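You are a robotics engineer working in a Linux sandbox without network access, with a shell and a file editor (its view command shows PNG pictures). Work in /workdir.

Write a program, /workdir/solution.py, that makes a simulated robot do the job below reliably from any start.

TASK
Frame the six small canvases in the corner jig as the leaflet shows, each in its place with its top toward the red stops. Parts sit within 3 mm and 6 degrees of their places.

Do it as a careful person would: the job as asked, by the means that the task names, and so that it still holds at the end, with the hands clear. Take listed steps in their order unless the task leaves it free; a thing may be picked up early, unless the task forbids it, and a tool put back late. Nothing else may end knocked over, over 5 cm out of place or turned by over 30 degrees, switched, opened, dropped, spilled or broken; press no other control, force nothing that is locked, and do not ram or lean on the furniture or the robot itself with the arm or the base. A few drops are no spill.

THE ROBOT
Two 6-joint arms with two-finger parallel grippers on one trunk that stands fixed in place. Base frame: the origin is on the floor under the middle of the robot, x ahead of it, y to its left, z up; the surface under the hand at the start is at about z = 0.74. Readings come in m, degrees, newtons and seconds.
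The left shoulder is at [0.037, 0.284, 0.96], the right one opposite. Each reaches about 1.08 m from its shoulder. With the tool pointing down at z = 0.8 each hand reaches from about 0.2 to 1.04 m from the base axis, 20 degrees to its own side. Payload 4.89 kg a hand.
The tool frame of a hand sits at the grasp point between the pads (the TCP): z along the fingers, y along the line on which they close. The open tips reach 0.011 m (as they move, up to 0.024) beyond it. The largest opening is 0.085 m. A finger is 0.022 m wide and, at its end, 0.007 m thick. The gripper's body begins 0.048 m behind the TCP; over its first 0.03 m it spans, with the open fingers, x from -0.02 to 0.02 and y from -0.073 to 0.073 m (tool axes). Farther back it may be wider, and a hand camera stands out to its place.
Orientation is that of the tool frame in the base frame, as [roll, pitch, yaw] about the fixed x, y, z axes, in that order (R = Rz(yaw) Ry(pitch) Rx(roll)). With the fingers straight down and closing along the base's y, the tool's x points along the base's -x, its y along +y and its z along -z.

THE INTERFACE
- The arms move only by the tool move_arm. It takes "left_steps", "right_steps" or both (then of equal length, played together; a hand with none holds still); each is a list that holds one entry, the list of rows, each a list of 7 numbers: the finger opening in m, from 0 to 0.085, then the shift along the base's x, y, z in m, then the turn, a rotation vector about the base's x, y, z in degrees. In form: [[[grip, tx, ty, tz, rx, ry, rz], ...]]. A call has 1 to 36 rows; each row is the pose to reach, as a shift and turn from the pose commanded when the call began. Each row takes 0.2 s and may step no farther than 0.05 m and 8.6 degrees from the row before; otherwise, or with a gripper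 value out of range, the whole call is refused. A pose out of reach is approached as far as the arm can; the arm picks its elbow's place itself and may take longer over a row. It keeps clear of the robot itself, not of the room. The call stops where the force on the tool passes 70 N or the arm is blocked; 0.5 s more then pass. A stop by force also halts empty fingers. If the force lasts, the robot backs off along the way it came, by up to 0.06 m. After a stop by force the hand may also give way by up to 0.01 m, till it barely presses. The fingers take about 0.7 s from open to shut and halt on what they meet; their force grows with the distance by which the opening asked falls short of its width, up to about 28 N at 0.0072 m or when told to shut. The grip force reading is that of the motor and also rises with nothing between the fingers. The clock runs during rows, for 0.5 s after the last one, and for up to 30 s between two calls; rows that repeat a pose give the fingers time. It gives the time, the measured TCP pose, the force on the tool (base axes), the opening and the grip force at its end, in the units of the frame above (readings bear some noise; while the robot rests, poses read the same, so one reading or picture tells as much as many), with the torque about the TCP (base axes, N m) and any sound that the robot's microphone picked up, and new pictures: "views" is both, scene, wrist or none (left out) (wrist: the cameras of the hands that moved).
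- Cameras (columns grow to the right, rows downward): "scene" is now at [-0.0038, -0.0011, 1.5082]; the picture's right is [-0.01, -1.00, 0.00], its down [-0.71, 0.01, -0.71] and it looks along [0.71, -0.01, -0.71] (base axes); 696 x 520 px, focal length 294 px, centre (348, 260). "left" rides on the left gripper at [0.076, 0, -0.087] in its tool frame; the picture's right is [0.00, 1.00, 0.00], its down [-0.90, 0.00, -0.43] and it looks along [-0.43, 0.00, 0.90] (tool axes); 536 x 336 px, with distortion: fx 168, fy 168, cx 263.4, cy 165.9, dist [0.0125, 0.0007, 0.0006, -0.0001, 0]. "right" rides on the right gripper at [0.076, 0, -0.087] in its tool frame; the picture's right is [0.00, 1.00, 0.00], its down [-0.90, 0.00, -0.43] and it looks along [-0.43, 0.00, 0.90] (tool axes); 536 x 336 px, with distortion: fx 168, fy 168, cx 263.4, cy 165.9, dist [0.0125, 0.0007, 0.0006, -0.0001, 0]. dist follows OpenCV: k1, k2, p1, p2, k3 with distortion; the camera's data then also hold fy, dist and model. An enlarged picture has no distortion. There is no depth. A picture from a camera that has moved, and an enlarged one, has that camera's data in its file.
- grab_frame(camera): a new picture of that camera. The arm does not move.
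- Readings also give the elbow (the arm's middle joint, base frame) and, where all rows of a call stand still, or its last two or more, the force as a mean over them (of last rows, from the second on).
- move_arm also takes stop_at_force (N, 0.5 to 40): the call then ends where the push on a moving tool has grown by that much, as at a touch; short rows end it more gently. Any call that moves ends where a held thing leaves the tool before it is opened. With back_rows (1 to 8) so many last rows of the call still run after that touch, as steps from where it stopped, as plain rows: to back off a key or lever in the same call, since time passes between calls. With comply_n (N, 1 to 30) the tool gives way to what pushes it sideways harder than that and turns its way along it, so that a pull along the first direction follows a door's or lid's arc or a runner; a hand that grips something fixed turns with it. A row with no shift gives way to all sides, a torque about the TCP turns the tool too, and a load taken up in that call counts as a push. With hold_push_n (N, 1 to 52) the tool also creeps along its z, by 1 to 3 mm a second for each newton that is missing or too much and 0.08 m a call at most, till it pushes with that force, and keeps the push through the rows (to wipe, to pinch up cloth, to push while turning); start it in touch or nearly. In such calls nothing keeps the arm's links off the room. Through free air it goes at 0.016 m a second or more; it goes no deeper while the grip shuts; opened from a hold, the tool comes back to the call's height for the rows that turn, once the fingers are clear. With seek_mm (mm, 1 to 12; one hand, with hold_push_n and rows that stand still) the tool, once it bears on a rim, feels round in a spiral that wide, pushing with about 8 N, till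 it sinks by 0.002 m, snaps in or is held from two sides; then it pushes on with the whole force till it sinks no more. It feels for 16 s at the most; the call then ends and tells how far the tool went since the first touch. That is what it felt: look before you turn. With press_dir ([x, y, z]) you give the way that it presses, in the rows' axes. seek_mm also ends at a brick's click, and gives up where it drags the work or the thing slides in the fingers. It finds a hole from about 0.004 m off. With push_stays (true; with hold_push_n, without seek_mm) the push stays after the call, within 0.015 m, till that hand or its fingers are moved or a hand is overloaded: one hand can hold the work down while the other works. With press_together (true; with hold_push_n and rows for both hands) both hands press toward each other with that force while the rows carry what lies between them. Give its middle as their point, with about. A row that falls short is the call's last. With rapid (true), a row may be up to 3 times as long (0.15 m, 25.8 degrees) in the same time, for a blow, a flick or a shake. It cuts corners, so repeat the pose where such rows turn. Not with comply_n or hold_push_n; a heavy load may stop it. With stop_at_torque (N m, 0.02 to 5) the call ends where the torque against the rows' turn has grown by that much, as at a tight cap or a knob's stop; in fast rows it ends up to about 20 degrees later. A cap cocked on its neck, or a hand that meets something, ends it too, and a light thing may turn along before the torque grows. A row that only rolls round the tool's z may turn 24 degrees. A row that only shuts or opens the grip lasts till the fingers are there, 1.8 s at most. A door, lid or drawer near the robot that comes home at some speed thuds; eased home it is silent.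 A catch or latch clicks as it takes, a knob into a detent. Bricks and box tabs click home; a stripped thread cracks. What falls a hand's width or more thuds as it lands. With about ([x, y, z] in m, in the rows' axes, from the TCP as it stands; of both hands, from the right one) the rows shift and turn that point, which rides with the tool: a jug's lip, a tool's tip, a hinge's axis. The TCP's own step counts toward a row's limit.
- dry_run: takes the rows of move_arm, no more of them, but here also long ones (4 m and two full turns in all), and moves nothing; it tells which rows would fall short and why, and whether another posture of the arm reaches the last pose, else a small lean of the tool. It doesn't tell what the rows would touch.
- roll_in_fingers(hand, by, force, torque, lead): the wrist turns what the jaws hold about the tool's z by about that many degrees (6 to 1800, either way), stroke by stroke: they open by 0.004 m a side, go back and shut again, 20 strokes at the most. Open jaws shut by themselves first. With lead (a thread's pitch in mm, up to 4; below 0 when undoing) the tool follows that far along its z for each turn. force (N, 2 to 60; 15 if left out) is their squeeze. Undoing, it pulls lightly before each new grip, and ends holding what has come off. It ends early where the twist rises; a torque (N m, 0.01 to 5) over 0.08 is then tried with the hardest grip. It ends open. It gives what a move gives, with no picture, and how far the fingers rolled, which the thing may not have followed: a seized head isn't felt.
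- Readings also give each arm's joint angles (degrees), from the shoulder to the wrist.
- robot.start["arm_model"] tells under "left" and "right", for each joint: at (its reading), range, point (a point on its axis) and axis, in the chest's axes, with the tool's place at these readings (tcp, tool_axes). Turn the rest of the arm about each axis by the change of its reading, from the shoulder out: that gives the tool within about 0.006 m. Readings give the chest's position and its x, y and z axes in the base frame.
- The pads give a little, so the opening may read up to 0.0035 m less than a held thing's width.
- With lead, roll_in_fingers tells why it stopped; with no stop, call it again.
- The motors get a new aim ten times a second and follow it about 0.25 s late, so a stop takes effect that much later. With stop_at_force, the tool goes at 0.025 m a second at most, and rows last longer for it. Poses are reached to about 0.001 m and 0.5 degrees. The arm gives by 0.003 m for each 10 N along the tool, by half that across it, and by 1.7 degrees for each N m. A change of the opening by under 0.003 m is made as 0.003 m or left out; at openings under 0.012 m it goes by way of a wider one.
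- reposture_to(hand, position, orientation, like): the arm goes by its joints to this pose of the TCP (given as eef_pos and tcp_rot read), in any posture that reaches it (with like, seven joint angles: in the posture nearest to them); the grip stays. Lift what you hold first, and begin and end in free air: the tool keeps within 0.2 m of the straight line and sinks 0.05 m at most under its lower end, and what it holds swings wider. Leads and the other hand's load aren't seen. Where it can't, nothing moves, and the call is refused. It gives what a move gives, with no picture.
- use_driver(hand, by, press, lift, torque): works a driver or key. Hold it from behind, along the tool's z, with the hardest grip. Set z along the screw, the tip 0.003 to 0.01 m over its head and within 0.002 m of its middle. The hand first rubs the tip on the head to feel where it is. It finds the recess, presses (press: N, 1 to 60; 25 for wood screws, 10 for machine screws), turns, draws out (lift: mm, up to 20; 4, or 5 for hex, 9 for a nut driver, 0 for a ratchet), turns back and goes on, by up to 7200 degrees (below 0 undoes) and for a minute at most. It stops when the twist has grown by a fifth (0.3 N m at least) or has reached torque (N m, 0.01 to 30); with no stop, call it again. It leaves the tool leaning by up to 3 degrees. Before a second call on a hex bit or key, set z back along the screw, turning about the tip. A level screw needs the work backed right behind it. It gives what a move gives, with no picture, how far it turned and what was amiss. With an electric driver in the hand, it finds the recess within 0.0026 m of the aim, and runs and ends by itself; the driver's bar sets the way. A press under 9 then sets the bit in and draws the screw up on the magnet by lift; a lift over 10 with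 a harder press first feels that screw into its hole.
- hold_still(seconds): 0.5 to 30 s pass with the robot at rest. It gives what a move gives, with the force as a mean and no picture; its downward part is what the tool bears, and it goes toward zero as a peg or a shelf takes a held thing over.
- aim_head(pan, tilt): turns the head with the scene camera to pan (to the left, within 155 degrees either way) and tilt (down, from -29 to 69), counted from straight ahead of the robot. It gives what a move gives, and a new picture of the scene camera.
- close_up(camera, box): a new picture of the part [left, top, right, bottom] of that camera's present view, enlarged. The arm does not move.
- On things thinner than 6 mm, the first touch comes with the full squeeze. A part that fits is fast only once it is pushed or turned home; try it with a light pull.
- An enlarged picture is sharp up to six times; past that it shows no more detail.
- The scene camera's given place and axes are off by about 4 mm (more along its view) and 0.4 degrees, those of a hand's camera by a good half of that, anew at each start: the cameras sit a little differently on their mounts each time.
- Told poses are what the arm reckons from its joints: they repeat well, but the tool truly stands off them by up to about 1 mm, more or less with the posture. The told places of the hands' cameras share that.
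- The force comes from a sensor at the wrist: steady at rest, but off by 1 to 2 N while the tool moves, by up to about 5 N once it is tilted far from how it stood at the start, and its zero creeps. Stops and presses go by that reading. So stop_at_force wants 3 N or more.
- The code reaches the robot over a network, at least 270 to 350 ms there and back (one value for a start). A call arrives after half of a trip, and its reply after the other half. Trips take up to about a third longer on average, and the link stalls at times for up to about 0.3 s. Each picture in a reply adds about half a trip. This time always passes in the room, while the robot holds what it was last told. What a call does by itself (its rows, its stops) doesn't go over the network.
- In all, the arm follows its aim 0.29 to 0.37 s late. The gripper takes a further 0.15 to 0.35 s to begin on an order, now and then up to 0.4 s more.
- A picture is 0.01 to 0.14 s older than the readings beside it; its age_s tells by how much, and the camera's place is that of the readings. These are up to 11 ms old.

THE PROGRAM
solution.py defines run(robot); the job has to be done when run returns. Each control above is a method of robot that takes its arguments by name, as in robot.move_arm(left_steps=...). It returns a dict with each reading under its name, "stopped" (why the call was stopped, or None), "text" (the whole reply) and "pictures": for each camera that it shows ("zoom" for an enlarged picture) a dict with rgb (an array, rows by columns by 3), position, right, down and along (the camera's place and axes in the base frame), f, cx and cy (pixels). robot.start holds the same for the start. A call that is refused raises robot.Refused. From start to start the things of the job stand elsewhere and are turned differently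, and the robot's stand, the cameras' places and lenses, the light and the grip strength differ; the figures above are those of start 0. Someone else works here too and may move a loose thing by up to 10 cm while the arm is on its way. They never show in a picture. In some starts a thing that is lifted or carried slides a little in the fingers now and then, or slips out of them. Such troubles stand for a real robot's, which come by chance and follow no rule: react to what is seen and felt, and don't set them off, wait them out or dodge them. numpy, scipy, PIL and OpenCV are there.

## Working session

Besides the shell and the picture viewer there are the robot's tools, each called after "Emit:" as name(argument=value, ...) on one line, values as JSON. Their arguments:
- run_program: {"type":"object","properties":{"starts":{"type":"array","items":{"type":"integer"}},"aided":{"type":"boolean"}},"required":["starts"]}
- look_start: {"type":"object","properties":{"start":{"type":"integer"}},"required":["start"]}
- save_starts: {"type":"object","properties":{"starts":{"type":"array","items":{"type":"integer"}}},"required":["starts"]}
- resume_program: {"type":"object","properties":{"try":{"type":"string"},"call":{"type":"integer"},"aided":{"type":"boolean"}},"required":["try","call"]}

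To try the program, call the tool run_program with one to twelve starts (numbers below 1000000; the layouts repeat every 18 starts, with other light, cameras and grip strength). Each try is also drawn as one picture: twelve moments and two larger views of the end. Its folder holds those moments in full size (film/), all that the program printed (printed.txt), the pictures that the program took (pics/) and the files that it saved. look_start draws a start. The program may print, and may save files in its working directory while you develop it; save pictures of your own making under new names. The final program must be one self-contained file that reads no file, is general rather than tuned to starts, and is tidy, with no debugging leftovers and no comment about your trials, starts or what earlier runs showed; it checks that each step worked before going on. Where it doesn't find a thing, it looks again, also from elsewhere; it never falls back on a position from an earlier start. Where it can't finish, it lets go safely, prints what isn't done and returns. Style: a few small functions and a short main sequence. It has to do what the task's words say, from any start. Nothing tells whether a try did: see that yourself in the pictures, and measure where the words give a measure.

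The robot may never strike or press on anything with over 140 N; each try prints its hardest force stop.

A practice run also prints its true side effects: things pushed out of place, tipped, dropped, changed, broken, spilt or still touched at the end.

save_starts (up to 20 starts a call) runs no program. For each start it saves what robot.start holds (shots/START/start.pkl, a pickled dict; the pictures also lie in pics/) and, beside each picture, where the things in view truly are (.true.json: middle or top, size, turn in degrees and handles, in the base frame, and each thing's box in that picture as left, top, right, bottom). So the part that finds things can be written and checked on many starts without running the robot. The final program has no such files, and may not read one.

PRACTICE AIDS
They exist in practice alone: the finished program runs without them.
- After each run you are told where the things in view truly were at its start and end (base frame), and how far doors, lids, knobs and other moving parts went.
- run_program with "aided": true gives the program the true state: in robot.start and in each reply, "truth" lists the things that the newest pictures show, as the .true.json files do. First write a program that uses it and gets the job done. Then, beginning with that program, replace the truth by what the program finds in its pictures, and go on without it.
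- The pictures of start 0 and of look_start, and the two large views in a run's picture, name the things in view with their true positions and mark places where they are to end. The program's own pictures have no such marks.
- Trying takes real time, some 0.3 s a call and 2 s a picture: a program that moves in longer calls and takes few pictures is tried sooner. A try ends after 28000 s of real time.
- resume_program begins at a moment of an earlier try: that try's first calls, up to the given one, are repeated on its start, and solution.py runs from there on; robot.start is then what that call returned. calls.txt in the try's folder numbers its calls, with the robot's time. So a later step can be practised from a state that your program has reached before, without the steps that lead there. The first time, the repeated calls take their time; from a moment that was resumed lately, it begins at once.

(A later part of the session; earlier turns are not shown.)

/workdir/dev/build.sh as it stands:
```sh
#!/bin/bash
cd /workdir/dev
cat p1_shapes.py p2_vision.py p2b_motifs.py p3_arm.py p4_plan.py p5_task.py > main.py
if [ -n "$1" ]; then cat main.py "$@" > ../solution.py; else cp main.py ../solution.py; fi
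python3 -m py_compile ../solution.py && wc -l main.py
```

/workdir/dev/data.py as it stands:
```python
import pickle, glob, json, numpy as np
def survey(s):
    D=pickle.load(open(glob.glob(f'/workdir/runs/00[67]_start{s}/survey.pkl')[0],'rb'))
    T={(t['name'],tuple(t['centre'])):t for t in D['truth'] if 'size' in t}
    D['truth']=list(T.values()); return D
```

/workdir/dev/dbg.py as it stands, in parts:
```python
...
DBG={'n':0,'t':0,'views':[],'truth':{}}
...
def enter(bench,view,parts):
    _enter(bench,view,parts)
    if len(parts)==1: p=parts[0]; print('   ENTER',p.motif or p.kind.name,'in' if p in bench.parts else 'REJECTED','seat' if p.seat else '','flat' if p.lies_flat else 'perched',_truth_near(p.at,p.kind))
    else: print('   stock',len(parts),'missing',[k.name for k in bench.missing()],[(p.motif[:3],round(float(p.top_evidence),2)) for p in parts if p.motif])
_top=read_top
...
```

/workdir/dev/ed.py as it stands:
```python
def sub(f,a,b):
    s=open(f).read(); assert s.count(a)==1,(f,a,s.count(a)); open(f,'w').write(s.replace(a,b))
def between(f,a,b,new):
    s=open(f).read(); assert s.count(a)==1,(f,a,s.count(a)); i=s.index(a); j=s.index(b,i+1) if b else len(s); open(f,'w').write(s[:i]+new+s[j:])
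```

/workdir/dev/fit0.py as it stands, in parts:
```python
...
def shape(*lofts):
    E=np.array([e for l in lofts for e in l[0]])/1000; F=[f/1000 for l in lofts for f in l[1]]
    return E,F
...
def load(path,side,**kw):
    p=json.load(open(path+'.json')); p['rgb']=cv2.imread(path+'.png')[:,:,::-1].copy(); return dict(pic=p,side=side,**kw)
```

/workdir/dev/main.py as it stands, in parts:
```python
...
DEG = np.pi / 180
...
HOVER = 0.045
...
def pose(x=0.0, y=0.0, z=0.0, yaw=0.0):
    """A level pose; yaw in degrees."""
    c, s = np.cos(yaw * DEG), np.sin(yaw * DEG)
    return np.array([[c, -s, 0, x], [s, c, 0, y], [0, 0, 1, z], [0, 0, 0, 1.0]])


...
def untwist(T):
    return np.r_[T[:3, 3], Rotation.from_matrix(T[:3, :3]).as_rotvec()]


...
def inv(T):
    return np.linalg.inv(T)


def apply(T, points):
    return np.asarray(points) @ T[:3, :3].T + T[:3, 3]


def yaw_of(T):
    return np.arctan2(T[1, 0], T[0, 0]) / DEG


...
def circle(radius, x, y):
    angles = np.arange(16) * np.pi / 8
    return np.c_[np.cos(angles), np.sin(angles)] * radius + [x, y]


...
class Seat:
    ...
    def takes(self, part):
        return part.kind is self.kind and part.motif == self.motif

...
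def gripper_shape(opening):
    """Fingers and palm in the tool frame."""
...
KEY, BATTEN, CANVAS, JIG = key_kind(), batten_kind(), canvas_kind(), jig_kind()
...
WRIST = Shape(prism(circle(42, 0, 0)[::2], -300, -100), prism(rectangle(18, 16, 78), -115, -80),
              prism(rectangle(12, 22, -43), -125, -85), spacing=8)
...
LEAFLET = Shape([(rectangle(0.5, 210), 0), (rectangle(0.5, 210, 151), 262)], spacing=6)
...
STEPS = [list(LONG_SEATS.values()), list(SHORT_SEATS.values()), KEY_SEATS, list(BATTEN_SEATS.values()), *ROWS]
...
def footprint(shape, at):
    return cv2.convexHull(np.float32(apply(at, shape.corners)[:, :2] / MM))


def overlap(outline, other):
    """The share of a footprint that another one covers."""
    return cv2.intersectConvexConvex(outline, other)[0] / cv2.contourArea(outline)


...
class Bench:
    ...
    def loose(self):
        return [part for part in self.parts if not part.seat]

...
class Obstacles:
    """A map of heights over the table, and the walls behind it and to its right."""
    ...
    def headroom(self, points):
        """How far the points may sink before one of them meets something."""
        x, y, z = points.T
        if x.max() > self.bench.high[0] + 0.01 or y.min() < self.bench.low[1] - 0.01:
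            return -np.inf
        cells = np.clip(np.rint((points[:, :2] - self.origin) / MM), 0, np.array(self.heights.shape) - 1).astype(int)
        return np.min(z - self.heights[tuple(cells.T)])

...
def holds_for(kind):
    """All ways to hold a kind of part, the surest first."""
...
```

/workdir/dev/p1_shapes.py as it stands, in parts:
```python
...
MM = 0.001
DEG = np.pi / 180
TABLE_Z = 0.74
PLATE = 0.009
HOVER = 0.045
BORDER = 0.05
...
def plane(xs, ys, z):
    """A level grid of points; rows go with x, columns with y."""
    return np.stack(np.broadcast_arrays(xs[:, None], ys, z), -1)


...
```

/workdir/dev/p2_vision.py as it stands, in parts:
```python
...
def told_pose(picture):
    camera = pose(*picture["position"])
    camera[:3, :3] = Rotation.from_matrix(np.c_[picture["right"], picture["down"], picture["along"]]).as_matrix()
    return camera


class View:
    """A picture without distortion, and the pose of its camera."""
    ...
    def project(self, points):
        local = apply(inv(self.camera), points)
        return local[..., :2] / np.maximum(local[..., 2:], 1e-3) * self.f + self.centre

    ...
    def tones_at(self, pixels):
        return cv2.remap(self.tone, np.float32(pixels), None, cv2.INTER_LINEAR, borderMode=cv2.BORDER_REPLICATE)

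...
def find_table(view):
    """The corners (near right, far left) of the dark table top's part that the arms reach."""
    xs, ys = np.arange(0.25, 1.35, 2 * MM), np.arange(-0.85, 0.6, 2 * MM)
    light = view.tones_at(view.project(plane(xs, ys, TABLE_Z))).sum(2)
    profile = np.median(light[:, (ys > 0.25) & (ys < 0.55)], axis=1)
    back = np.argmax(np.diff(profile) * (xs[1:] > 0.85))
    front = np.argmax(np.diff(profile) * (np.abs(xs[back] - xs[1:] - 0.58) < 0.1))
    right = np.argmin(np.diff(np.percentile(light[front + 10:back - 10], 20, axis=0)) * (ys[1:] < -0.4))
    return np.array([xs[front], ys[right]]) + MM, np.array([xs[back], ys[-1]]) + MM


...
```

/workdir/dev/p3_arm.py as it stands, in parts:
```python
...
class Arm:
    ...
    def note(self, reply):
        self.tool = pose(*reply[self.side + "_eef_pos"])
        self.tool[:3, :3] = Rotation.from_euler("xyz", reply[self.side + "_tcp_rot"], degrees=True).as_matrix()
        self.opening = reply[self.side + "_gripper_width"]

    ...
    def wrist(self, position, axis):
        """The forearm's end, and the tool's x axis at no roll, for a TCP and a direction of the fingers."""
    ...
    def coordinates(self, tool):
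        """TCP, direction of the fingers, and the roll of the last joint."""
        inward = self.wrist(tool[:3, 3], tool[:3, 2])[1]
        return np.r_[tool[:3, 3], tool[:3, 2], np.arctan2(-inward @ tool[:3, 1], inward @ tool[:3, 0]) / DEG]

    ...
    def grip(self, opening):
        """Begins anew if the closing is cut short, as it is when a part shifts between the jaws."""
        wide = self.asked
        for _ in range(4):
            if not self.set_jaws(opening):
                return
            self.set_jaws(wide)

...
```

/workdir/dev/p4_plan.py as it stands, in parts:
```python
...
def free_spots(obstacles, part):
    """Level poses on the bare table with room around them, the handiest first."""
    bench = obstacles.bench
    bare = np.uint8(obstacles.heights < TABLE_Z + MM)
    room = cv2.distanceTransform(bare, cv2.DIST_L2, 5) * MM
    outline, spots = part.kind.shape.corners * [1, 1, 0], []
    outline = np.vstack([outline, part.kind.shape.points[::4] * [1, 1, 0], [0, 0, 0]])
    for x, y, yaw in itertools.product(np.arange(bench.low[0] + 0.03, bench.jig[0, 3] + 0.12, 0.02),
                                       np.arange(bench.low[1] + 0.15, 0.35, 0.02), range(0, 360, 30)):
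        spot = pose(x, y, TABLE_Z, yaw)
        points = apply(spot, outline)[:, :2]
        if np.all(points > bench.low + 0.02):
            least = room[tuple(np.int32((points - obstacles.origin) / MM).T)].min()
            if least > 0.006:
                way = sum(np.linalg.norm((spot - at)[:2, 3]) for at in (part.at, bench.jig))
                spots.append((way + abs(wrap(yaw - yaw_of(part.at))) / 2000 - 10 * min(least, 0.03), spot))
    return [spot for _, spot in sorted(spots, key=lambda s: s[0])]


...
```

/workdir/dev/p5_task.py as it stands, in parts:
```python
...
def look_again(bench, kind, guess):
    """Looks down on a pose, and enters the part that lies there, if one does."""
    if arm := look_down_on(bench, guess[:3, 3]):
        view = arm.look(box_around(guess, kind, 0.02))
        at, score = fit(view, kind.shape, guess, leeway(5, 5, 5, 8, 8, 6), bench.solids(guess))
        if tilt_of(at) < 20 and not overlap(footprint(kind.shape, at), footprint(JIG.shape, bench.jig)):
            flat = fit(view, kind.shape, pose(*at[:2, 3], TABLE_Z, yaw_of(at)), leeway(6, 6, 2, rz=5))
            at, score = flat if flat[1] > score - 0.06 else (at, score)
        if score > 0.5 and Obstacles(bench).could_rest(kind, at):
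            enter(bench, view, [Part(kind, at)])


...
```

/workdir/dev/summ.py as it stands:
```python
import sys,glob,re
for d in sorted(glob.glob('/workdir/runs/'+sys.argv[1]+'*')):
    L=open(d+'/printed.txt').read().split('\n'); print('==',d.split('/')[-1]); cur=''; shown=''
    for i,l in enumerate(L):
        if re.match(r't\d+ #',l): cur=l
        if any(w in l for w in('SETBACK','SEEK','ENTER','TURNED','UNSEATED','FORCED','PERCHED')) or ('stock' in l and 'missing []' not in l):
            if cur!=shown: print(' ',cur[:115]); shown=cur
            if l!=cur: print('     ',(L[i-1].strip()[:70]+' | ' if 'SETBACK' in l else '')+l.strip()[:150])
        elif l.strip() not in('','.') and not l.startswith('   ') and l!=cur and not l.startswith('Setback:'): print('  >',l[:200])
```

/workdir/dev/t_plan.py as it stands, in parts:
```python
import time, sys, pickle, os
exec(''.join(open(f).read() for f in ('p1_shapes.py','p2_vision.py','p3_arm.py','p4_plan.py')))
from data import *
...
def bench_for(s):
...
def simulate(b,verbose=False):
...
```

```bash
cd /workdir/dev; export OMP_NUM_THREADS=1; cat > t_table.py <<'E'
import glob,json,re,sys,pickle
exec(''.join(open(f).read() for f in ('p1_shapes.py','p2_vision.py')))
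from data import survey
JX={0:.765,1:None}
def heads():
    for d in sorted(glob.glob('/workdir/runs/0*_start*')):
        fs=[f for f in sorted(glob.glob(d+'/pics/*_scene.json')) if '000_' not in f]
        if not fs or int(d.split('/')[-1][:3])<9: continue
        j=json.load(open(fs[0])); j['rgb']=cv2.imread(fs[0][:-4]+'png')[:,:,::-1].copy()
        yield d.split('/')[-1],int(d.split('start')[-1]),View(j,told_pose(j))
    for s in range(18):
        j=survey(s)['full']; yield 'survey',s,View(j,told_pose(j))
if __name__=='__main__':
    seen=set(); out=[]
    for n,s,v in heads():
        if (n=='survey',s) in seen: continue
        seen.add((n=='survey',s)); J=pickle.load(open(f'/tmp/bench{s%18}.pkl','rb'))[2][:2,3]
        lo,hi=find_table(v); out.append('%s:%d,%d,%d'%(s,*np.rint(1000*np.r_[lo[0]-J[0]+.21,hi[0]-J[0]-.378,lo[1]-J[1]+.475])))
    print(' '.join(out))
E
ls /tmp/bench*.pkl | wc -l; timeout 300 python3 t_table.py
python3 - <<'E'
from t_table import *
rows=[]; seen=set()
for n,s,v in heads():
    if s in seen or s not in (12,16,3,7,14,1): continue
    seen.add(s)
    xs, ys = np.arange(0.25, 1.35, 2 * MM), np.arange(-0.85, 0.6, 2 * MM)
    im=v.tones_at(v.project(plane(xs, ys, TABLE_Z)))[::-1,::-1]; rows.append(cv2.resize(np.uint8(np.clip(im*16,0,255)),None,fx=.6,fy=.6))
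cv2.imwrite('/tmp/g.png',np.vstack([np.hstack(rows[:3]),np.hstack(rows[3:])])[:,:,::-1])
E
grep -h -B1 "ENTER" ../runs/02*/printed.txt | grep -v '^--' | paste - - | awk '{print $3,$12,$13,$14}' | tr '\n' ';'
```

```text
18
0:0,-6,6 5:1,-15,3 9:1,5,6 1:-1,-7,9 3:3,-1,3 2:-1,11,-2 4:1,-3,5 13:-3,-9,0 10:-5,-5,-1 6:-3,9,-8 7:-2,-6,1 8:1,9,-3 11:1,-5,7 12:75,1,-2 14:1,-9,6 15:1,-9,10 16:5,21,-3 17:1,1,4 0:2,-6,6 1:-1,-9,9 2:1,7,-2 3:3,-1,5 4:1,-3,5 5:1,-11,3 6:-3,9,-8 7:-2,-4,1 8:1,9,-5 9:1,5,4 10:-5,-5,-1 11:-1,-5,7 12:-5,-1,0 13:-3,-7,0 14:1,-9,4 15:-1,-9,10 16:5,21,-3 17:59,1,4
0.30 tie key in;0.52 tie key in;0.26 tie key in;0.50 tie key in;0.11 tie key in;0.16 tie key in;0.21 tie key in;0.85 bar in perched;0.83 tie key in;0.76 in perched truth;0.58 bar in seat;0.76 bar in perched;0.54 bar in perched;0.53 tie key in;0.52 tie key in;
```

View /tmp/g.png

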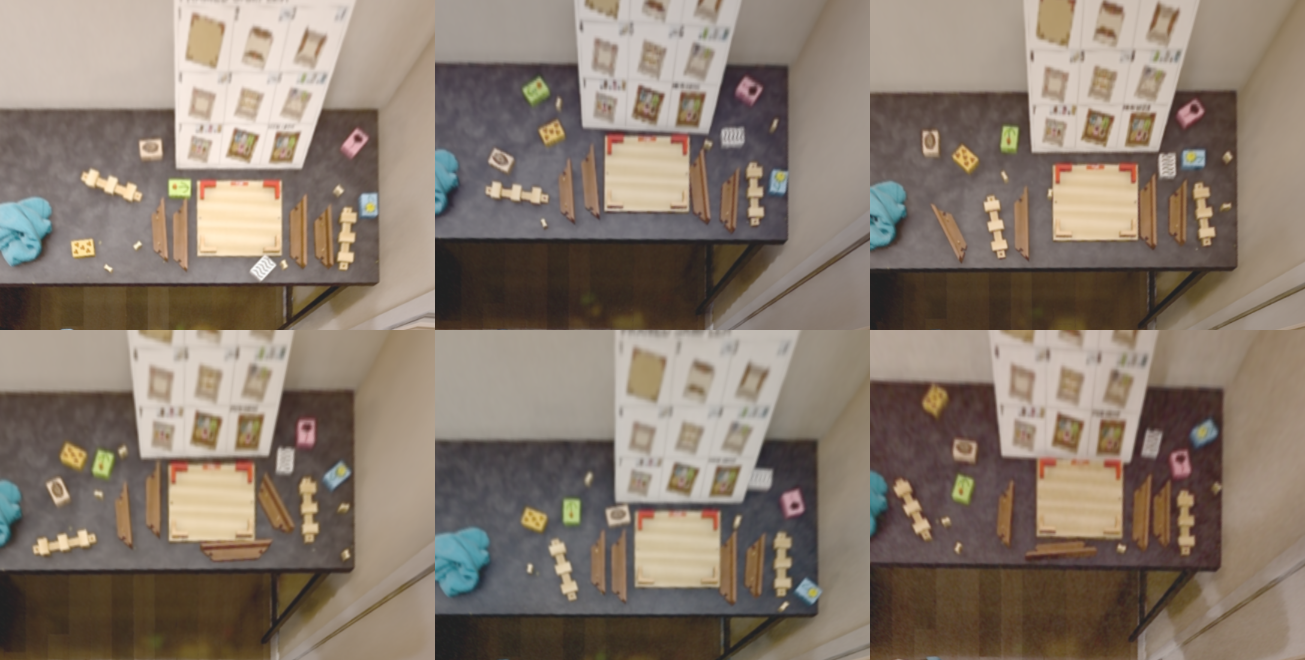

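```bash
cd /workdir/dev; export OMP_NUM_THREADS=1; python3 - <<'E'
from ed import *
between('p2_vision.py',"    profile = np.median(light","    return np.array([xs[front]",'''
    def rise(lines):
        return np.diff(np.percentile(lines, 25, axis=0))
    back = np.argmax(rise(light.T[ys > 0.2]) * (xs[1:] > 0.85))
    front = np.argmax(rise(light.T[ys > -0.45]) * (np.abs(xs[back] - xs[1:] - TABLE_DEPTH) < 0.04))
    right = np.argmin(rise(light[front + 10:back - 10]) * (ys[1:] < -0.4))
''')
sub('p1_shapes.py',"TABLE_Z = 0.74\n","TABLE_Z = 0.74\nTABLE_DEPTH = 0.59\n")
sub('p4_plan.py',"np.arange(bench.low[1] + 0.15, 0.35, 0.02)","np.arange(bench.low[1] + 0.15, bench.jig[1, 3] + 0.42, 0.02)")
E
sed -i 's/if (n==.survey.,s) in seen: continue/pass/' t_table.py; timeout 500 python3 t_table.py; grep -h -B2 "ENTER" ../runs/02[1-4]*/printed.txt | grep -v '^--' | grep "look_again\|ENTER" | cut -c1-110
```

```text
0:0,-6,6 0:2,-6,6 0:0,-6,6 0:0,-6,6 5:1,-11,3 9:-1,9,4 0:0,-6,6 1:-1,-7,9 3:3,-1,3 1:-1,-7,9 2:-1,9,-2 3:3,-1,3 4:1,-3,5 4:331,337,7 1:-1,-7,9 1:-1,-7,9 2:-1,9,-2 3:3,-1,3 4:1,-3,3 1:-1,-7,9 13:-1,-9,0 2:-1,9,-2 3:1,-1,3 4:1,-3,3 3:3,-1,3 5:1,-11,3 0:0,-6,6 10:-1,-5,1 6:-3,11,-8 7:0,-4,1 8:-1,9,-3 9:-1,7,4 11:1,-5,9 12:-1,-1,-2 14:1,-7,6 15:1,-7,10 16:1,19,-3 17:1,1,4 0:0,-6,6 1:-1,-7,9 2:-1,9,0 3:3,-1,3 4:1,-3,3 5:1,-11,3 6:-3,11,-8 7:0,-6,1 8:-1,9,-3 9:-1,7,4 10:-1,-3,-1 11:1,-5,7 12:-1,3,0 13:-1,-9,0 14:1,-11,6 15:1,-9,10 16:1,19,-3 17:1,1,4
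   fit10 look_again 0.85 [-0.5 0.4 0.5|0.1 0.2 0.0] f264
   ENTER long bar in  perched truth [0.83, -0.115, 0.766] off [ 1. -0.  1.] yaw 89.0/-90 tilt 4/4
   fit71 look_again 0.83 [-1.5 1.6 -1.8|3.3 -1.2 -0.3] f690
   ENTER bow tie key in seat perched truth [0.836, -0.018, 0.756] off [ 0. -1.  2.] yaw -45.0/135 tilt 0/0
   fit112 look_again 0.76 [-0.2 0.1 0.4|-0.8 0.0 0.1] f316
   ENTER batten in  perched truth [0.786, -0.149, 0.772] off [ 0. -0.  1.] yaw 76.0/76 tilt 8/8
   fit15 look_again 0.58 [0.1 0.3 0.3|0.3 0.3 -0.1] f267
   ENTER long bar in seat perched truth [0.636, -0.104, 0.761] off [-0.  0.  0.] yaw -90.0/89 tilt 0/0
   fit11 look_again 0.76 [0.6 0.3 0.3|0.5 0.6 -0.1] f241
   ENTER long bar in  perched truth [0.698, 0.017, 0.773] off [-0. -0. -1.] yaw -32.0/147 tilt 8/8
   fit246 look_again 0.54 [1.6 15.5 -4.2|8.8 -2.9 -0.4] f236
   ENTER long bar in  perched truth [0.686, -0.105, 0.761] off [219. -63.  10.] yaw -90.0/-89 tilt 0/9
   fit339 look_again 0.53 [2.1 -7.1 4.6|6.6 -6.9 2.5] f787
   ENTER bow tie key in  perched truth [0.791, 0.264, 0.747] off [ -1. 124.  26.] yaw 75.0/13 tilt 0/85
   fit438 look_again 0.52 [5.4 0.8 -3.5|13.9 -1.6 1.4] f643
   ENTER bow tie key in  perched truth [0.791, 0.264, 0.747] off [  5. 125.  27.] yaw 75.0/-16 tilt 0/97
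```

```bash
cd /workdir/dev; export OMP_NUM_THREADS=1; python3 - <<'E'
from t_table import *
for n,s,v in heads():
    if s==4 and n!='survey' and find_table(v)[0][0]>.6: print(n); cv2.imwrite('/tmp/g.png',v.rgb[:,:,::-1])
E
cat > x_drop.py <<'E'

_play=Arm.play
DBG['drops']=0
def _p(self,poses,**guard):
    who=sys._getframe(2).f_code.co_name; up=sys._getframe(3).f_code.co_name
    if self.load and not guard and who=='travel' and up in('line_up','lower') and sys._getframe(4).f_code.co_name!='withdraw' and 4<len(poses) and random.random()<P_DROP.get(self.load.part.kind.name,.2) and DBG['drops']<8:
        poses=poses[:36]; k=int(len(poses)*random.random()**.6); DBG['drops']+=1
        rows=[[self.asked if i<k-2 else self.load.opening,*(at-self.tool)[:3,3],*untwist(at@inv(self.tool))[3:]/DEG] for i,at in enumerate(poses[:k+2])]
        self.note(self.robot.move_arm(**{self.side+'_steps':[np.array(rows).tolist()]})); _play(self,[self.tool]*2)
        print('   FORCED at',(inv(DBG['bench'].jig)@self.tool)[:3,3].round(3).tolist()); return 'forced'
    return _play(self,poses,**guard)
Arm.play=_p
P_DROP={'bow tie key':.4,'canvas':.3}
E
python3 - <<'E'
from ed import *
sub('p5_task.py',"if score > 0.5 and Obstacles(bench).could_rest","if score > 0.55 and Obstacles(bench).could_rest")
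sub('summ.py',"(L[i-1].strip()[:70]+' | ' if 'SETBACK' in l else '')+l.strip()[:150])","(L[i-1].strip()[:60]+' | ' if 'SETBACK' in l and 'did not arrive: forced' not in l else '')+l.strip()[:60 if 'arrive' in l else 130])")
sub('summ.py',"('SETBACK','SEEK',","('SETBACK',")
sub('summ.py',"        if any(w in l","        if 'arrive: forced' in l: continue\n        if any(w in l")
sub('dbg.py',"if len(parts)==1: p=parts[0]; print(","if len(parts)==1 and sys._getframe(1).f_code.co_name!='survey': p=parts[0]; print(")
sub('dbg.py',"[(p.motif[:3],round(float(p.top_evidence),2)) for p in parts if p.motif])","min([round(float(p.top_evidence),2) for p in parts if p.motif and p.motif!='zebra'],default=''))")
E
./build.sh dbg.py x_drop.py
```

```text
016_start4
1382 main.py
```

View /tmp/g.png

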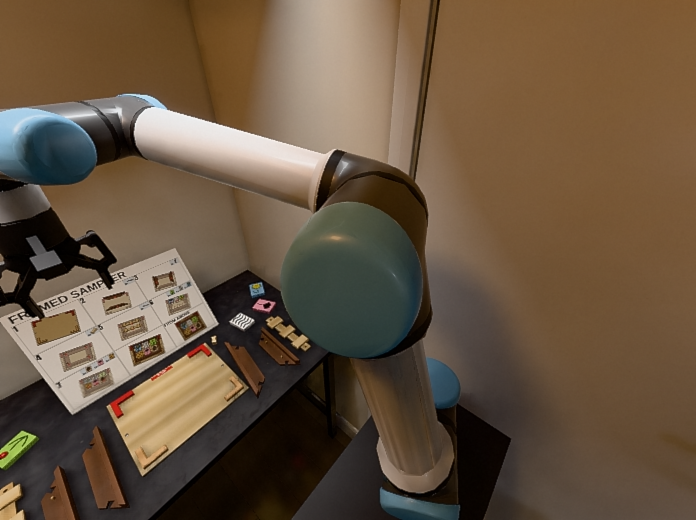

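Emit:
run_program(starts=[12,20,25], aided=true)

```text
start 12: the program ran to its end; ended at 1230 s after 702 calls; force stops 0; side effects: none; picture: runs/025_start12/film.png
truly, at the start (base frame, m): long frame bar middle [0.77, 0.087, 0.752], turned -1.0 degrees; short frame bar middle [0.717, 0.185, 0.752], turned 4.0 degrees; long frame bar middle [0.603, -0.183, 0.752], turned 93.0 degrees; short frame bar middle [0.747, -0.303, 0.752], turned 28.0 degrees; bow tie key middle [0.745, -0.537, 0.747], turned -96.0 degrees; bow tie key middle [0.591, -0.543, 0.747], turned -162.0 degrees; bow tie key middle [0.791, 0.264, 0.747], turned 75.0 degrees; bow tie key middle [0.932, 0.184, 0.747], turned 130.0 degrees; mounting batten middle [0.634, 0.378, 0.748], turned -79.0 degrees; mounting batten middle [0.74, -0.421, 0.748], turned 3.0 degrees; dandelion canvas middle [0.85, -0.515, 0.751], turned -140.0 degrees; zebra canvas middle [0.899, -0.345, 0.748], turned -93.0 degrees; ladybird canvas middle [0.892, 0.249, 0.751], turned 74.0 degrees; leopard canvas middle [0.918, 0.346, 0.748], turned -26.0 degrees; ginkgo canvas middle [0.989, -0.414, 0.748], turned -90.0 degrees; knot canvas middle [0.803, 0.397, 0.75], turned -65.0 degrees
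truly, at the end (base frame, m): long frame bar middle [0.686, -0.105, 0.761], turned -90.0 degrees; short frame bar middle [0.766, -0.2, 0.761], turned 0.0 degrees; long frame bar middle [0.844, -0.105, 0.761], turned 90.0 degrees; short frame bar middle [0.765, -0.01, 0.761], turned -180.0 degrees; bow tie key middle [0.694, -0.019, 0.756], turned 44.0 degrees; bow tie key middle [0.837, -0.192, 0.756], turned 45.0 degrees; bow tie key middle [0.836, -0.018, 0.756], turned 135.0 degrees; mounting batten middle [0.723, -0.105, 0.765], turned -90.0 degrees; mounting batten middle [0.808, -0.106, 0.765], turned 90.0 degrees; dandelion canvas middle [0.807, -0.04, 0.776], turned -90.0 degrees; zebra canvas middle [0.807, -0.106, 0.773], turned -90.0 degrees; ladybird canvas middle [0.808, -0.172, 0.776], turned -90.0 degrees; leopard canvas middle [0.723, -0.039, 0.773], turned -90.0 degrees; ginkgo canvas middle [0.723, -0.105, 0.773], turned -90.0 degrees; knot canvas middle [0.723, -0.171, 0.775], turned -90.0 degrees
                                                                                                                                                                                                                                                                                                                                                                                                                                                                                                                                                                                                                                                                                                                                                                                                                                                                                                                                                                                                                                                                                                                                                                                                                                                                                                                                                                                                                   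                                                                                                                                                                                                                                                                                                                                                                                                                                                                                                                                                                                                                                                                                                                                                                                                                                                                                                                                                                                                                                                                                                                                                                               .

start 20: the program ran to its end; ended at 1720 s after 912 calls; force stops 0; side effects: none; picture: runs/025_start20/film.png
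truly, at the start (base frame, m): long frame bar middle [0.562, -0.066, 0.752], turned 89.0 degrees; short frame bar middle [0.67, 0.168, 0.752], turned -72.0 degrees; long frame bar middle [0.657, -0.303, 0.752], turned -4.0 degrees; short frame bar middle [0.665, -0.371, 0.752], turned 0.0 degrees; bow tie key middle [0.886, -0.52, 0.747], turned -138.0 degrees; bow tie key middle [0.748, -0.559, 0.747], turned 51.0 degrees; bow tie key middle [0.662, 0.372, 0.747], turned -26.0 degrees; bow tie key middle [0.706, 0.333, 0.747], turned 108.0 degrees; mounting batten middle [0.876, 0.399, 0.748], turned 11.0 degrees; mounting batten middle [0.664, -0.472, 0.748], turned 6.0 degrees; dandelion canvas middle [0.983, -0.507, 0.751], turned -133.0 degrees; zebra canvas middle [0.853, -0.415, 0.748], turned -144.0 degrees; ladybird canvas middle [0.953, 0.256, 0.751], turned -88.0 degrees; leopard canvas middle [0.795, 0.219, 0.748], turned 29.0 degrees; ginkgo canvas middle [0.982, -0.389, 0.748], turned -14.0 degrees; knot canvas middle [0.793, 0.119, 0.75], turned -112.0 degrees
truly, at the end (base frame, m): long frame bar middle [0.794, -0.105, 0.761], turned 90.0 degrees; short frame bar middle [0.715, -0.01, 0.761], turned -180.0 degrees; long frame bar middle [0.636, -0.105, 0.761], turned -90.0 degrees; short frame bar middle [0.715, -0.2, 0.761], turned 0.0 degrees; bow tie key middle [0.786, -0.192, 0.756], turned -135.0 degrees; bow tie key middle [0.786, -0.018, 0.756], turned 135.0 degrees; bow tie key middle [0.644, -0.192, 0.756], turned -44.0 degrees; bow tie key middle [0.644, -0.018, 0.756], turned 45.0 degrees; mounting batten middle [0.673, -0.105, 0.765], turned -90.0 degrees; mounting batten middle [0.757, -0.105, 0.765], turned 90.0 degrees; dandelion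 canvas middle [0.757, -0.039, 0.776], turned -90.0 degrees; zebra canvas middle [0.757, -0.105, 0.773], turned -90.0 degrees; ladybird canvas middle [0.757, -0.171, 0.776], turned -90.0 degrees; leopard canvas middle [0.672, -0.039, 0.773], turned -90.0 degrees; ginkgo canvas middle [0.673, -0.105, 0.773], turned -90.0 degrees; knot canvas middle [0.673, -0.171, 0.775], turned -90.0 degrees
                                                                                                                                                                                                                                                                                                                                                                                                                                                                                                                                                                                                                                                                                                                                                                                                                                                                                                                                                                                                                                                                                                                                                                                                                                                                                                                                                                                                                                                                                                                                                                                                                                                                                                                                                                                                                                                                                                                                                                                                                                                                                     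                                                                                                                                                                                                                                                                                                                                                                                                                                                                                                             .

start 25: the program ran to its end; ended at 980 s after 545 calls; force stops 0; side effects: none; picture: runs/025_start25/film.png
truly, at the start (base frame, m): long frame bar middle [0.591, 0.089, 0.752], turned 1.0 degrees; short frame bar middle [0.569, 0.316, 0.752], turned -153.0 degrees; long frame bar middle [0.627, -0.325, 0.752], turned 1.0 degrees; short frame bar middle [0.624, -0.423, 0.752], turned -1.0 degrees; bow tie key middle [0.647, -0.584, 0.747], turned -86.0 degrees; bow tie key middle [0.812, -0.592, 0.747], turned 34.0 degrees; bow tie key middle [0.693, -0.006, 0.747], turned -6.0 degrees; bow tie key middle [0.751, 0.144, 0.747], turned 27.0 degrees; mounting batten middle [0.586, 0.173, 0.748], turned 10.0 degrees; mounting batten middle [0.625, -0.51, 0.748], turned 8.0 degrees; dandelion canvas middle [0.805, -0.478, 0.751], turned -1.0 degrees; zebra canvas middle [0.784, -0.392, 0.748], turned -89.0 degrees; ladybird canvas middle [0.877, 0.127, 0.751], turned 83.0 degrees; leopard canvas middle [0.81, 0.273, 0.748], turned 138.0 degrees; ginkgo canvas middle [0.958, -0.469, 0.748], turned -145.0 degrees; knot canvas middle [0.863, 0.387, 0.75], turned -89.0 degrees
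truly, at the end (base frame, m): long frame bar middle [0.586, -0.155, 0.761], turned -90.0 degrees; short frame bar middle [0.665, -0.06, 0.761], turned -180.0 degrees; long frame bar middle [0.744, -0.155, 0.761], turned 90.0 degrees; short frame bar middle [0.665, -0.25, 0.761], turned 0.0 degrees; bow tie key middle [0.736, -0.068, 0.756], turned -45.0 degrees; bow tie key middle [0.594, -0.068, 0.756], turned 45.0 degrees; mounting batten middle [0.623, -0.156, 0.765], turned -90.0 degrees; mounting batten middle [0.707, -0.154, 0.765], turned 90.0 degrees; dandelion canvas middle [0.707, -0.088, 0.776], turned -90.0 degrees; zebra canvas middle [0.707, -0.154, 0.773], turned -90.0 degrees; ladybird canvas middle [0.707, -0.221, 0.776], turned -90.0 degrees; leopard canvas middle [0.622, -0.09, 0.773], turned -90.0 degrees; ginkgo canvas middle [0.622, -0.156, 0.773], turned -90.0 degrees; knot canvas middle [0.623, -0.222, 0.775], turned -90.0 degrees
                                                                                                                                                                                                                                                                                                                                                                                                                                                                                                                                                                                                                                                                                                                                                                                                                                                                                                                                                                                                                                                                                                                                                                                                                                                                                                                                                                                                                                                                                  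                                                                                                                                                                                                                                                                                                                                                                                                                                                                                                                                                                                                                                                                                                                                                                                                                                                                                                                                                                                                                                                                                                                .
```

```bash
cd /workdir/dev; python3 summ.py 025 | cut -c1-175
```

```text
== 025_start12
  t190 #107 bow tie key left from [0.79, 0.265] w 13.6 lean 0 skew 0 to [-0.071, 0.087]  
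      FORCED at [-0.022, 0.228, 0.071]
  t291 #165 bow tie key left from [0.782, 0.242] w 13.6 lean 0 skew 0 to [-0.071, 0.087]  
      FORCED at [-0.045, 0.16, 0.073]
  t417 #236 bow tie key right from [0.685, -0.307] w 13.6 lean 0 skew 0 to [-0.071, 0.087]  
      FORCED at [-0.077, -0.094, 0.072]
  t546 #306 bow tie key right from [0.765, -0.287] w 13.6 lean 0 skew 0 to [-0.071, -0.087]  
      FORCED at [-0.047, -0.119, 0.074]
  t666 #374 batten left from [0.631, 0.379] w 49.4 lean 0 skew 0 to [-0.042, -0.0]  
      fit100 put_in 0.73 [1.2 0.6 3.4|0.5 0.7 0.1] f226 | SETBACK the batten does not sit right
      stock 7 missing ['batten'] 0.09
      ENTER batten in seat perched truth [0.722, -0.104, 0.765] off [-0.  0.  0.] yaw -90.0/90 tilt 0/1
  t772 #432 batten right from [0.725, -0.327] w 49.4 lean 0 skew 0 to [0.042, 0.0]  
      fit116 put_in 0.65 [-1.0 -1.5 2.8|0.9 0.5 0.3] f214 | SETBACK the batten does not sit right
      stock 6 missing ['batten'] 0.09
      ENTER batten in seat perched truth [0.808, -0.106, 0.765] off [0. 0. 0.] yaw 90.0/90 tilt 0/0
  t1021 #572 knot left from [0.801, 0.398] w 50 lean 0 skew 0 to [-0.042, -0.066]  
      FORCED at [0.002, 0.236, 0.072]
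  > All six canvases are framed.
  > VERDICT OK worst 2.4
  > JIG [0.765, -0.104, 0.7487] 0.17 t 1230.2 cpu 70
== 025_start20
  t36 #21 long bar right from [0.657, -0.301] w 10 lean 0 skew 0 to [0.079, 0.0]  
      FORCED at [0.001, -0.133, 0.075]
  t79 #40 long bar right from [0.685, -0.27] w 10 lean 0 skew 0 to [0.079, 0.0]  
      FORCED at [0.096, 0.001, 0.082]
      stock 15 missing ['long bar'] 0.16
      ENTER long bar in  perched truth [0.769, -0.148, 0.761] off [0. 1. 0.] yaw 72.0/-107 tilt 0/0
  t157 #68 long bar right from [0.769, -0.147] w 10 lean 0 skew 0 to [-0.021, -0.184] STAGE PERCHED
  t363 #184 bow tie key left from [0.661, 0.374] w 13.6 lean 0 skew 0 to [0.071, 0.087]  
      FORCED at [0.038, 0.193, 0.075]
  t422 #216 bow tie key left from [0.718, 0.202] w 13.6 lean 0 skew 0 to [0.071, 0.087]  
      FORCED at [0.071, 0.087, 0.076]
      stock 11 missing ['bow tie key'] 0.16
      ENTER bow tie key in  perched truth [0.762, 0.068, 0.747] off [1. 1. 0.] yaw -28.0/152 tilt 90/87
  t513 #257 bow tie key left from [0.759, 0.063] w 24 lean -45 skew 0 to [-0.0, 0.176] STAGE PERCHED
  t822 #430 batten right from [0.665, -0.469] w 29.4 lean 18 skew 0 to [-0.041, -0.284] STAGE 
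      FORCED at [-0.044, -0.308, 0.071]
  t1050 #558 ladybird left from [0.951, 0.259] w 50 lean 0 skew 0 to [-0.04, 0.196] STAGE 
      fit139 sight 0.04 [13.3 4.8 0.1|0.0 0.0 -1.4] f512 | SETBACK the canvas is not where it was seen
  t1090 #581 ladybird left from [0.967, 0.16] w 70 lean -24 skew 10 to [-0.04, 0.196] STAGE 
      FORCED at [0.076, 0.262, 0.055]
  t1153 #615 ladybird left from [0.899, 0.159] w 70 lean -12 skew 0 to [-0.04, 0.196] STAGE 
      FORCED at [-0.04, 0.197, 0.097]
      stock 4 missing ['canvas'] 0.05
      ENTER ladybird in  perched truth [0.807, 0.148, 0.762] off [-0. -2. -6.] yaw -102.0/-101 tilt 23/22
  t1285 #673 ladybird left from [0.806, 0.144] w 70 lean 0 skew -10 to [-0.04, 0.196] STAGE PERCHED
  t1312 #688 ladybird right from [0.676, 0.093] w 50 lean 0 skew 0 to [0.042, -0.066]  
      FORCED at [0.042, -0.066, 0.086]
      stock 4 missing ['canvas'] 0.15
      ENTER ladybird in  perched truth [0.714, -0.036, 0.788] off [ 1.  1. -6.] yaw -91.0/-90 tilt 6/5
  t1414 #743 ladybird left from [0.716, -0.035] w 50 lean 0 skew 0 to [-0.06, 0.196] STAGE PERCHED
      #752 guard None z 0.8139 [0.7, 0.1, -0.8]  the held thing le | SETBACK the left arm did not arrive: stopped in row 2 (left 
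      stock 4 missing ['canvas'] 0.15
      ENTER ladybird in  perched truth [0.714, -0.036, 0.788] off [ 1.  1. -7.] yaw -91.0/-91 tilt 6/5
  t1476 #777 ladybird left from [0.716, -0.035] w 50 lean 0 skew 0 to [-0.06, 0.196] STAGE PERCHED
  > All six canvases are framed.
  > VERDICT OK worst 2.3
  > JIG [0.7156, -0.1032, 0.749] 0.1 t 1719.6 cpu 125
== 025_start25
  t321 #175 bow tie key right from [0.647, -0.584] w 13.6 lean 27 skew 0 to [0.0, -0.184] STAGE 
      FORCED at [-0.005, -0.249, 0.064]
  t857 #470 leopard left from [0.81, 0.272] w 50 lean 0 skew 0 to [-0.042, 0.066]  
      FORCED at [0.1, 0.342, 0.065]
  > All six canvases are framed.
  > VERDICT OK worst 1.5
  > JIG [0.665, -0.155, 0.7489] -0.05 t 980.1 cpu 44
```

```bash
cd /workdir/dev; export OMP_NUM_THREADS=1; cat > t_mc.py <<'E'
from t_plan import *
def shuffled(s,seed,shift=0.04):
    b=bench_for(s); r=np.random.default_rng(seed)
    for p in b.parts:
        small=p.kind in(KEY,CANVAS)
        for _ in range(60):
            at=pose(*(p.at[:2,3]+r.uniform(-1,1,2)*(shift if small else shift/2)),TABLE_Z,yaw_of(p.at)+r.uniform(-1,1)*(180 if small else 10))
            P=apply(at,p.kind.shape.corners)[:,:2]
            if not(np.all(P>b.low+.008) and np.all(P<b.high-.03)) or at[0,3]>b.jig[0,3]+.31: continue
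            grown=cv2.convexHull(np.float32(np.vstack([P+d for d in circle(.012,0,0)])/MM))
            others=[footprint(q.kind.shape,q.at) for q in b.parts if q is not p]+[footprint(JIG.shape,b.jig),footprint(LEAFLET,b.leaflet)]
            if all(overlap(grown,o)<1e-6 for o in others): p.at=at; break
    return b
if __name__=='__main__':
    for seed in range(int(sys.argv[1]),int(sys.argv[2])):
        b=shuffled(seed%18,seed); log=simulate(b); bad=[l for l in log if 'FAIL' in l or 'NOROUTE' in l]
        if bad:
            left=[(p.motif or p.kind.name,p.at[:2,3].round(3).tolist(),round(yaw_of(p.at))) for p in b.loose()]
            print(seed,'jig',b.jig[:2,3].round(3).tolist(),'edge',b.low.round(3).tolist(),bad[0][:22],left[:3],flush=True)
    print('done')
E
(timeout 560 python3 t_mc.py 0 54 > /tmp/mc1.txt 2>&1 &) ; timeout 560 python3 t_mc.py 54 108 > /tmp/mc2.txt 2>&1; sleep 5; cat /tmp/mc1.txt /tmp/mc2.txt
```

```text
2 jig [0.716, -0.1] edge [0.507, -0.577] FAIL no dandelion canv [('dandelion', [0.999, -0.536], 85), ('knot', [0.823, 0.136], -146), ('leopard', [0.798, 0.232], 159)]
9 jig [0.764, -0.098] edge [0.555, -0.569] FAIL no dandelion canv [('dandelion', [1.065, -0.523], 113), ('ginkgo', [0.886, -0.303], -72), ('knot', [0.846, 0.111], 54)]
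31 jig [0.768, -0.156] edge [0.555, -0.631] FAIL no bow tie key wa [('batten', [0.738, -0.516], -176), ('batten', [0.723, 0.19], 1), ('zebra', [0.974, -0.466], -175)]
33 jig [0.706, -0.102] edge [0.495, -0.567] FAIL no zebra canvas w [('leopard', [0.844, 0.329], -164), ('ginkgo', [0.871, -0.374], -26), ('knot', [0.782, 0.203], -52)]
49 jig [0.768, -0.156] edge [0.555, -0.631] FAIL no bow tie key wa [('batten', [0.743, -0.534], -178), ('batten', [0.735, 0.196], -4), ('zebra', [1.02, -0.529], -52)]
56 jig [0.716, -0.1] edge [0.507, -0.577] FAIL no ginkgo canvas  [('ginkgo', [0.98, -0.373], 22)]
74 jig [0.716, -0.1] edge [0.507, -0.577] FAIL no ginkgo canvas  [('ginkgo', [1.016, -0.392], -54)]
92 jig [0.716, -0.1] edge [0.507, -0.577] FAIL no ginkgo canvas  [('ginkgo', [1.022, -0.37], -175)]
93 jig [0.762, -0.107] edge [0.555, -0.577] FAIL no ginkgo canvas  [('ginkgo', [1.064, -0.464], -73)]
103 jig [0.768, -0.156] edge [0.555, -0.631] FAIL no bow tie key wa [('batten', [0.744, -0.521], 179), ('batten', [0.72, 0.213], 2), ('zebra', [0.989, -0.501], -79)]
done
```

```bash
cd /workdir/dev; export OMP_NUM_THREADS=1; cat > t_why.py <<'E'
from t_mc import *
np.set_printoptions(suppress=True,precision=3)
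for seed in map(int,sys.argv[1:]):
    b=shuffled(seed%18,seed); log=simulate(b); seats=next(filter(None,map(b.empty,STEPS)))
    for p in [p for p in b.loose() if any(s.takes(p) for s in seats)]:
        o=Obstacles(b,p); C=Counter(); best={}
        for h,a in itertools.product(holds_for(p.kind),b.arms[1:]):
            t=p.at@h.tool; f=a.wrist(t[:3,3],t[:3,2])[0]; x,y,z=f-[*b.low,TABLE_Z]
            m=dict(reach=a.REACH-np.linalg.norm(f-a.base),hover=a.REACH-np.linalg.norm(f+[0,0,HOVER]-a.base),roll=(168-abs(a.coordinates(t)[6]))/1000,wall=y-.046,low=z-.1,room=o.headroom(apply(t,np.vstack([gripper_shape(round(h.opening,3)).points,WRIST.points])))-.0015)
            bad=[k for k in m if m[k]<0]; C[len(bad)==0]+=1
            if len(bad)==1 and m[bad[0]]>best.get(bad[0],(-9,))[0]: best[bad[0]]=(round(m[bad[0]],3),h.grip.width,round(np.arcsin(h.tool[2,0])/DEG),h.skew)
        print(seed,p.motif or p.kind.name,'at',p.at[:2,3],round(yaw_of(p.at)),'to wall %.3f'%(p.at[1,3]-b.low[1]),'leaf',(inv(b.leaflet)@p.at)[:2,3],'ok',C[True],{k:tuple(map(float,v)) for k,v in best.items()})
E
(timeout 400 python3 t_why.py 2 9 31 33 49 > /tmp/w1.txt 2>&1 &) ; timeout 400 python3 t_why.py 56 74 92 93 103; sleep 8; cat /tmp/w1.txt; python3 - <<'E'
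from t_plan import *
import json
R=[]
for s in range(18):
    b=bench_for(s); T=survey(s)['truth']
    for t in T:
        c=np.array(t['centre'][:2])
        if c[1]<-.3 and c[0]>b.jig[0,3]+.17: R.append((round(float(np.hypot(*(c-[.037,-.284]))),2),s,t['name'][:4],*(c-b.jig[:2,3]).round(2).tolist()))
print(sorted(R)[::-1])
E
```

```text
56 ginkgo at [ 0.98  -0.373] 22 to wall 0.204 leaf [ 0.122 -0.266] ok 0 {'room': (-0.184, 70.0, 15.0, 10.0), 'hover': (-0.002, 50.0, -9.0, -30.0), 'wall': (-0.004, 50.0, -12.0, -30.0)}
74 ginkgo at [ 1.016 -0.392] -54 to wall 0.185 leaf [ 0.159 -0.284] ok 0 {'wall': (-0.005, 50.0, -18.0, -10.0), 'room': (-0.17, 50.0, -12.0, -10.0)}
92 ginkgo at [ 1.022 -0.37 ] -175 to wall 0.207 leaf [ 0.164 -0.262] ok 0 {'room': (-0.231, 50.0, -24.0, 30.0), 'wall': (-0.055, 50.0, 30.0, -30.0)}
93 ginkgo at [ 1.064 -0.464] -73 to wall 0.113 leaf [ 0.171 -0.352] ok 0 {'wall': (-0.003, 50.0, -51.0, -30.0)}
103 bow tie key at [ 1.067 -0.446] -142 to wall 0.185 leaf [ 0.167 -0.285] ok 0 {'wall': (-0.002, 13.6, -27.0, -20.0), 'room': (-0.112, 13.6, -51.0, -30.0)}
2 dandelion at [ 0.999 -0.536] 85 to wall 0.041 leaf [ 0.143 -0.428] ok 0 {'wall': (-0.003, 50.0, 51.0, -30.0), 'low': (-0.008, 50.0, 54.0, -30.0)}
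9 dandelion at [ 1.065 -0.523] 113 to wall 0.046 leaf [ 0.132 -0.424] ok 0 {}
31 bow tie key at [ 1.06 -0.43] 122 to wall 0.201 leaf [ 0.16  -0.268] ok 0 {'room': (-0.178, 24.0, -30.0, -10.0), 'wall': (-0.025, 24.0, -36.0, 0.0)}
33 zebra at [ 0.982 -0.382] 107 to wall 0.185 leaf [ 0.127 -0.279] ok 0 {'room': (-0.062, 50.0, -6.0, 30.0), 'wall': (-0.001, 50.0, -9.0, 30.0)}
49 bow tie key at [ 1.058 -0.445] 178 to wall 0.186 leaf [ 0.158 -0.284] ok 0 {'room': (-0.104, 13.6, -51.0, 10.0), 'wall': (-0.003, 13.6, -30.0, 20.0)}
[(1.07, 13, 'bow ', 0.32, -0.31), (1.03, 9, 'dand', 0.28, -0.41), (1.02, 5, 'dand', 0.28, -0.35), (1.02, 3, 'gink', 0.28, -0.34), (0.99, 13, 'zebr', 0.24, -0.34), (0.97, 16, 'dand', 0.2, -0.41), (0.97, 6, 'bow ', 0.26, -0.35), (0.97, 2, 'dand', 0.27, -0.41), (0.97, 0, 'bow ', 0.23, -0.34), (0.96, 12, 'gink', 0.22, -0.31), (0.96, 10, 'gink', 0.28, -0.26), (0.95, 15, 'zebr', 0.28, -0.31), (0.95, 6, 'dand', 0.24, -0.28), (0.95, 2, 'gink', 0.27, -0.29), (0.94, 7, 'gink', 0.29, -0.32), (0.94, 0, 'dand', 0.19, -0.41), (0.92, 11, 'gink', 0.24, -0.33), (0.91, 8, 'dand', 0.21, -0.41), (0.91, 5, 'zebr', 0.19, -0.25), (0.89, 8, 'zebr', 0.21, -0.3), (0.88, 2, 'bow ', 0.17, -0.42), (0.88, 1, 'gink', 0.25, -0.39), (0.85, 10, 'dand', 0.17, -0.23), (0.83, 14, 'zebr', 0.23, -0.27), (0.83, 4, 'dand', 0.23, -0.41), (0.8, 17, 'zebr', 0.22, -0.29), (0.79, 17, 'dand', 0.19, -0.39)]
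```

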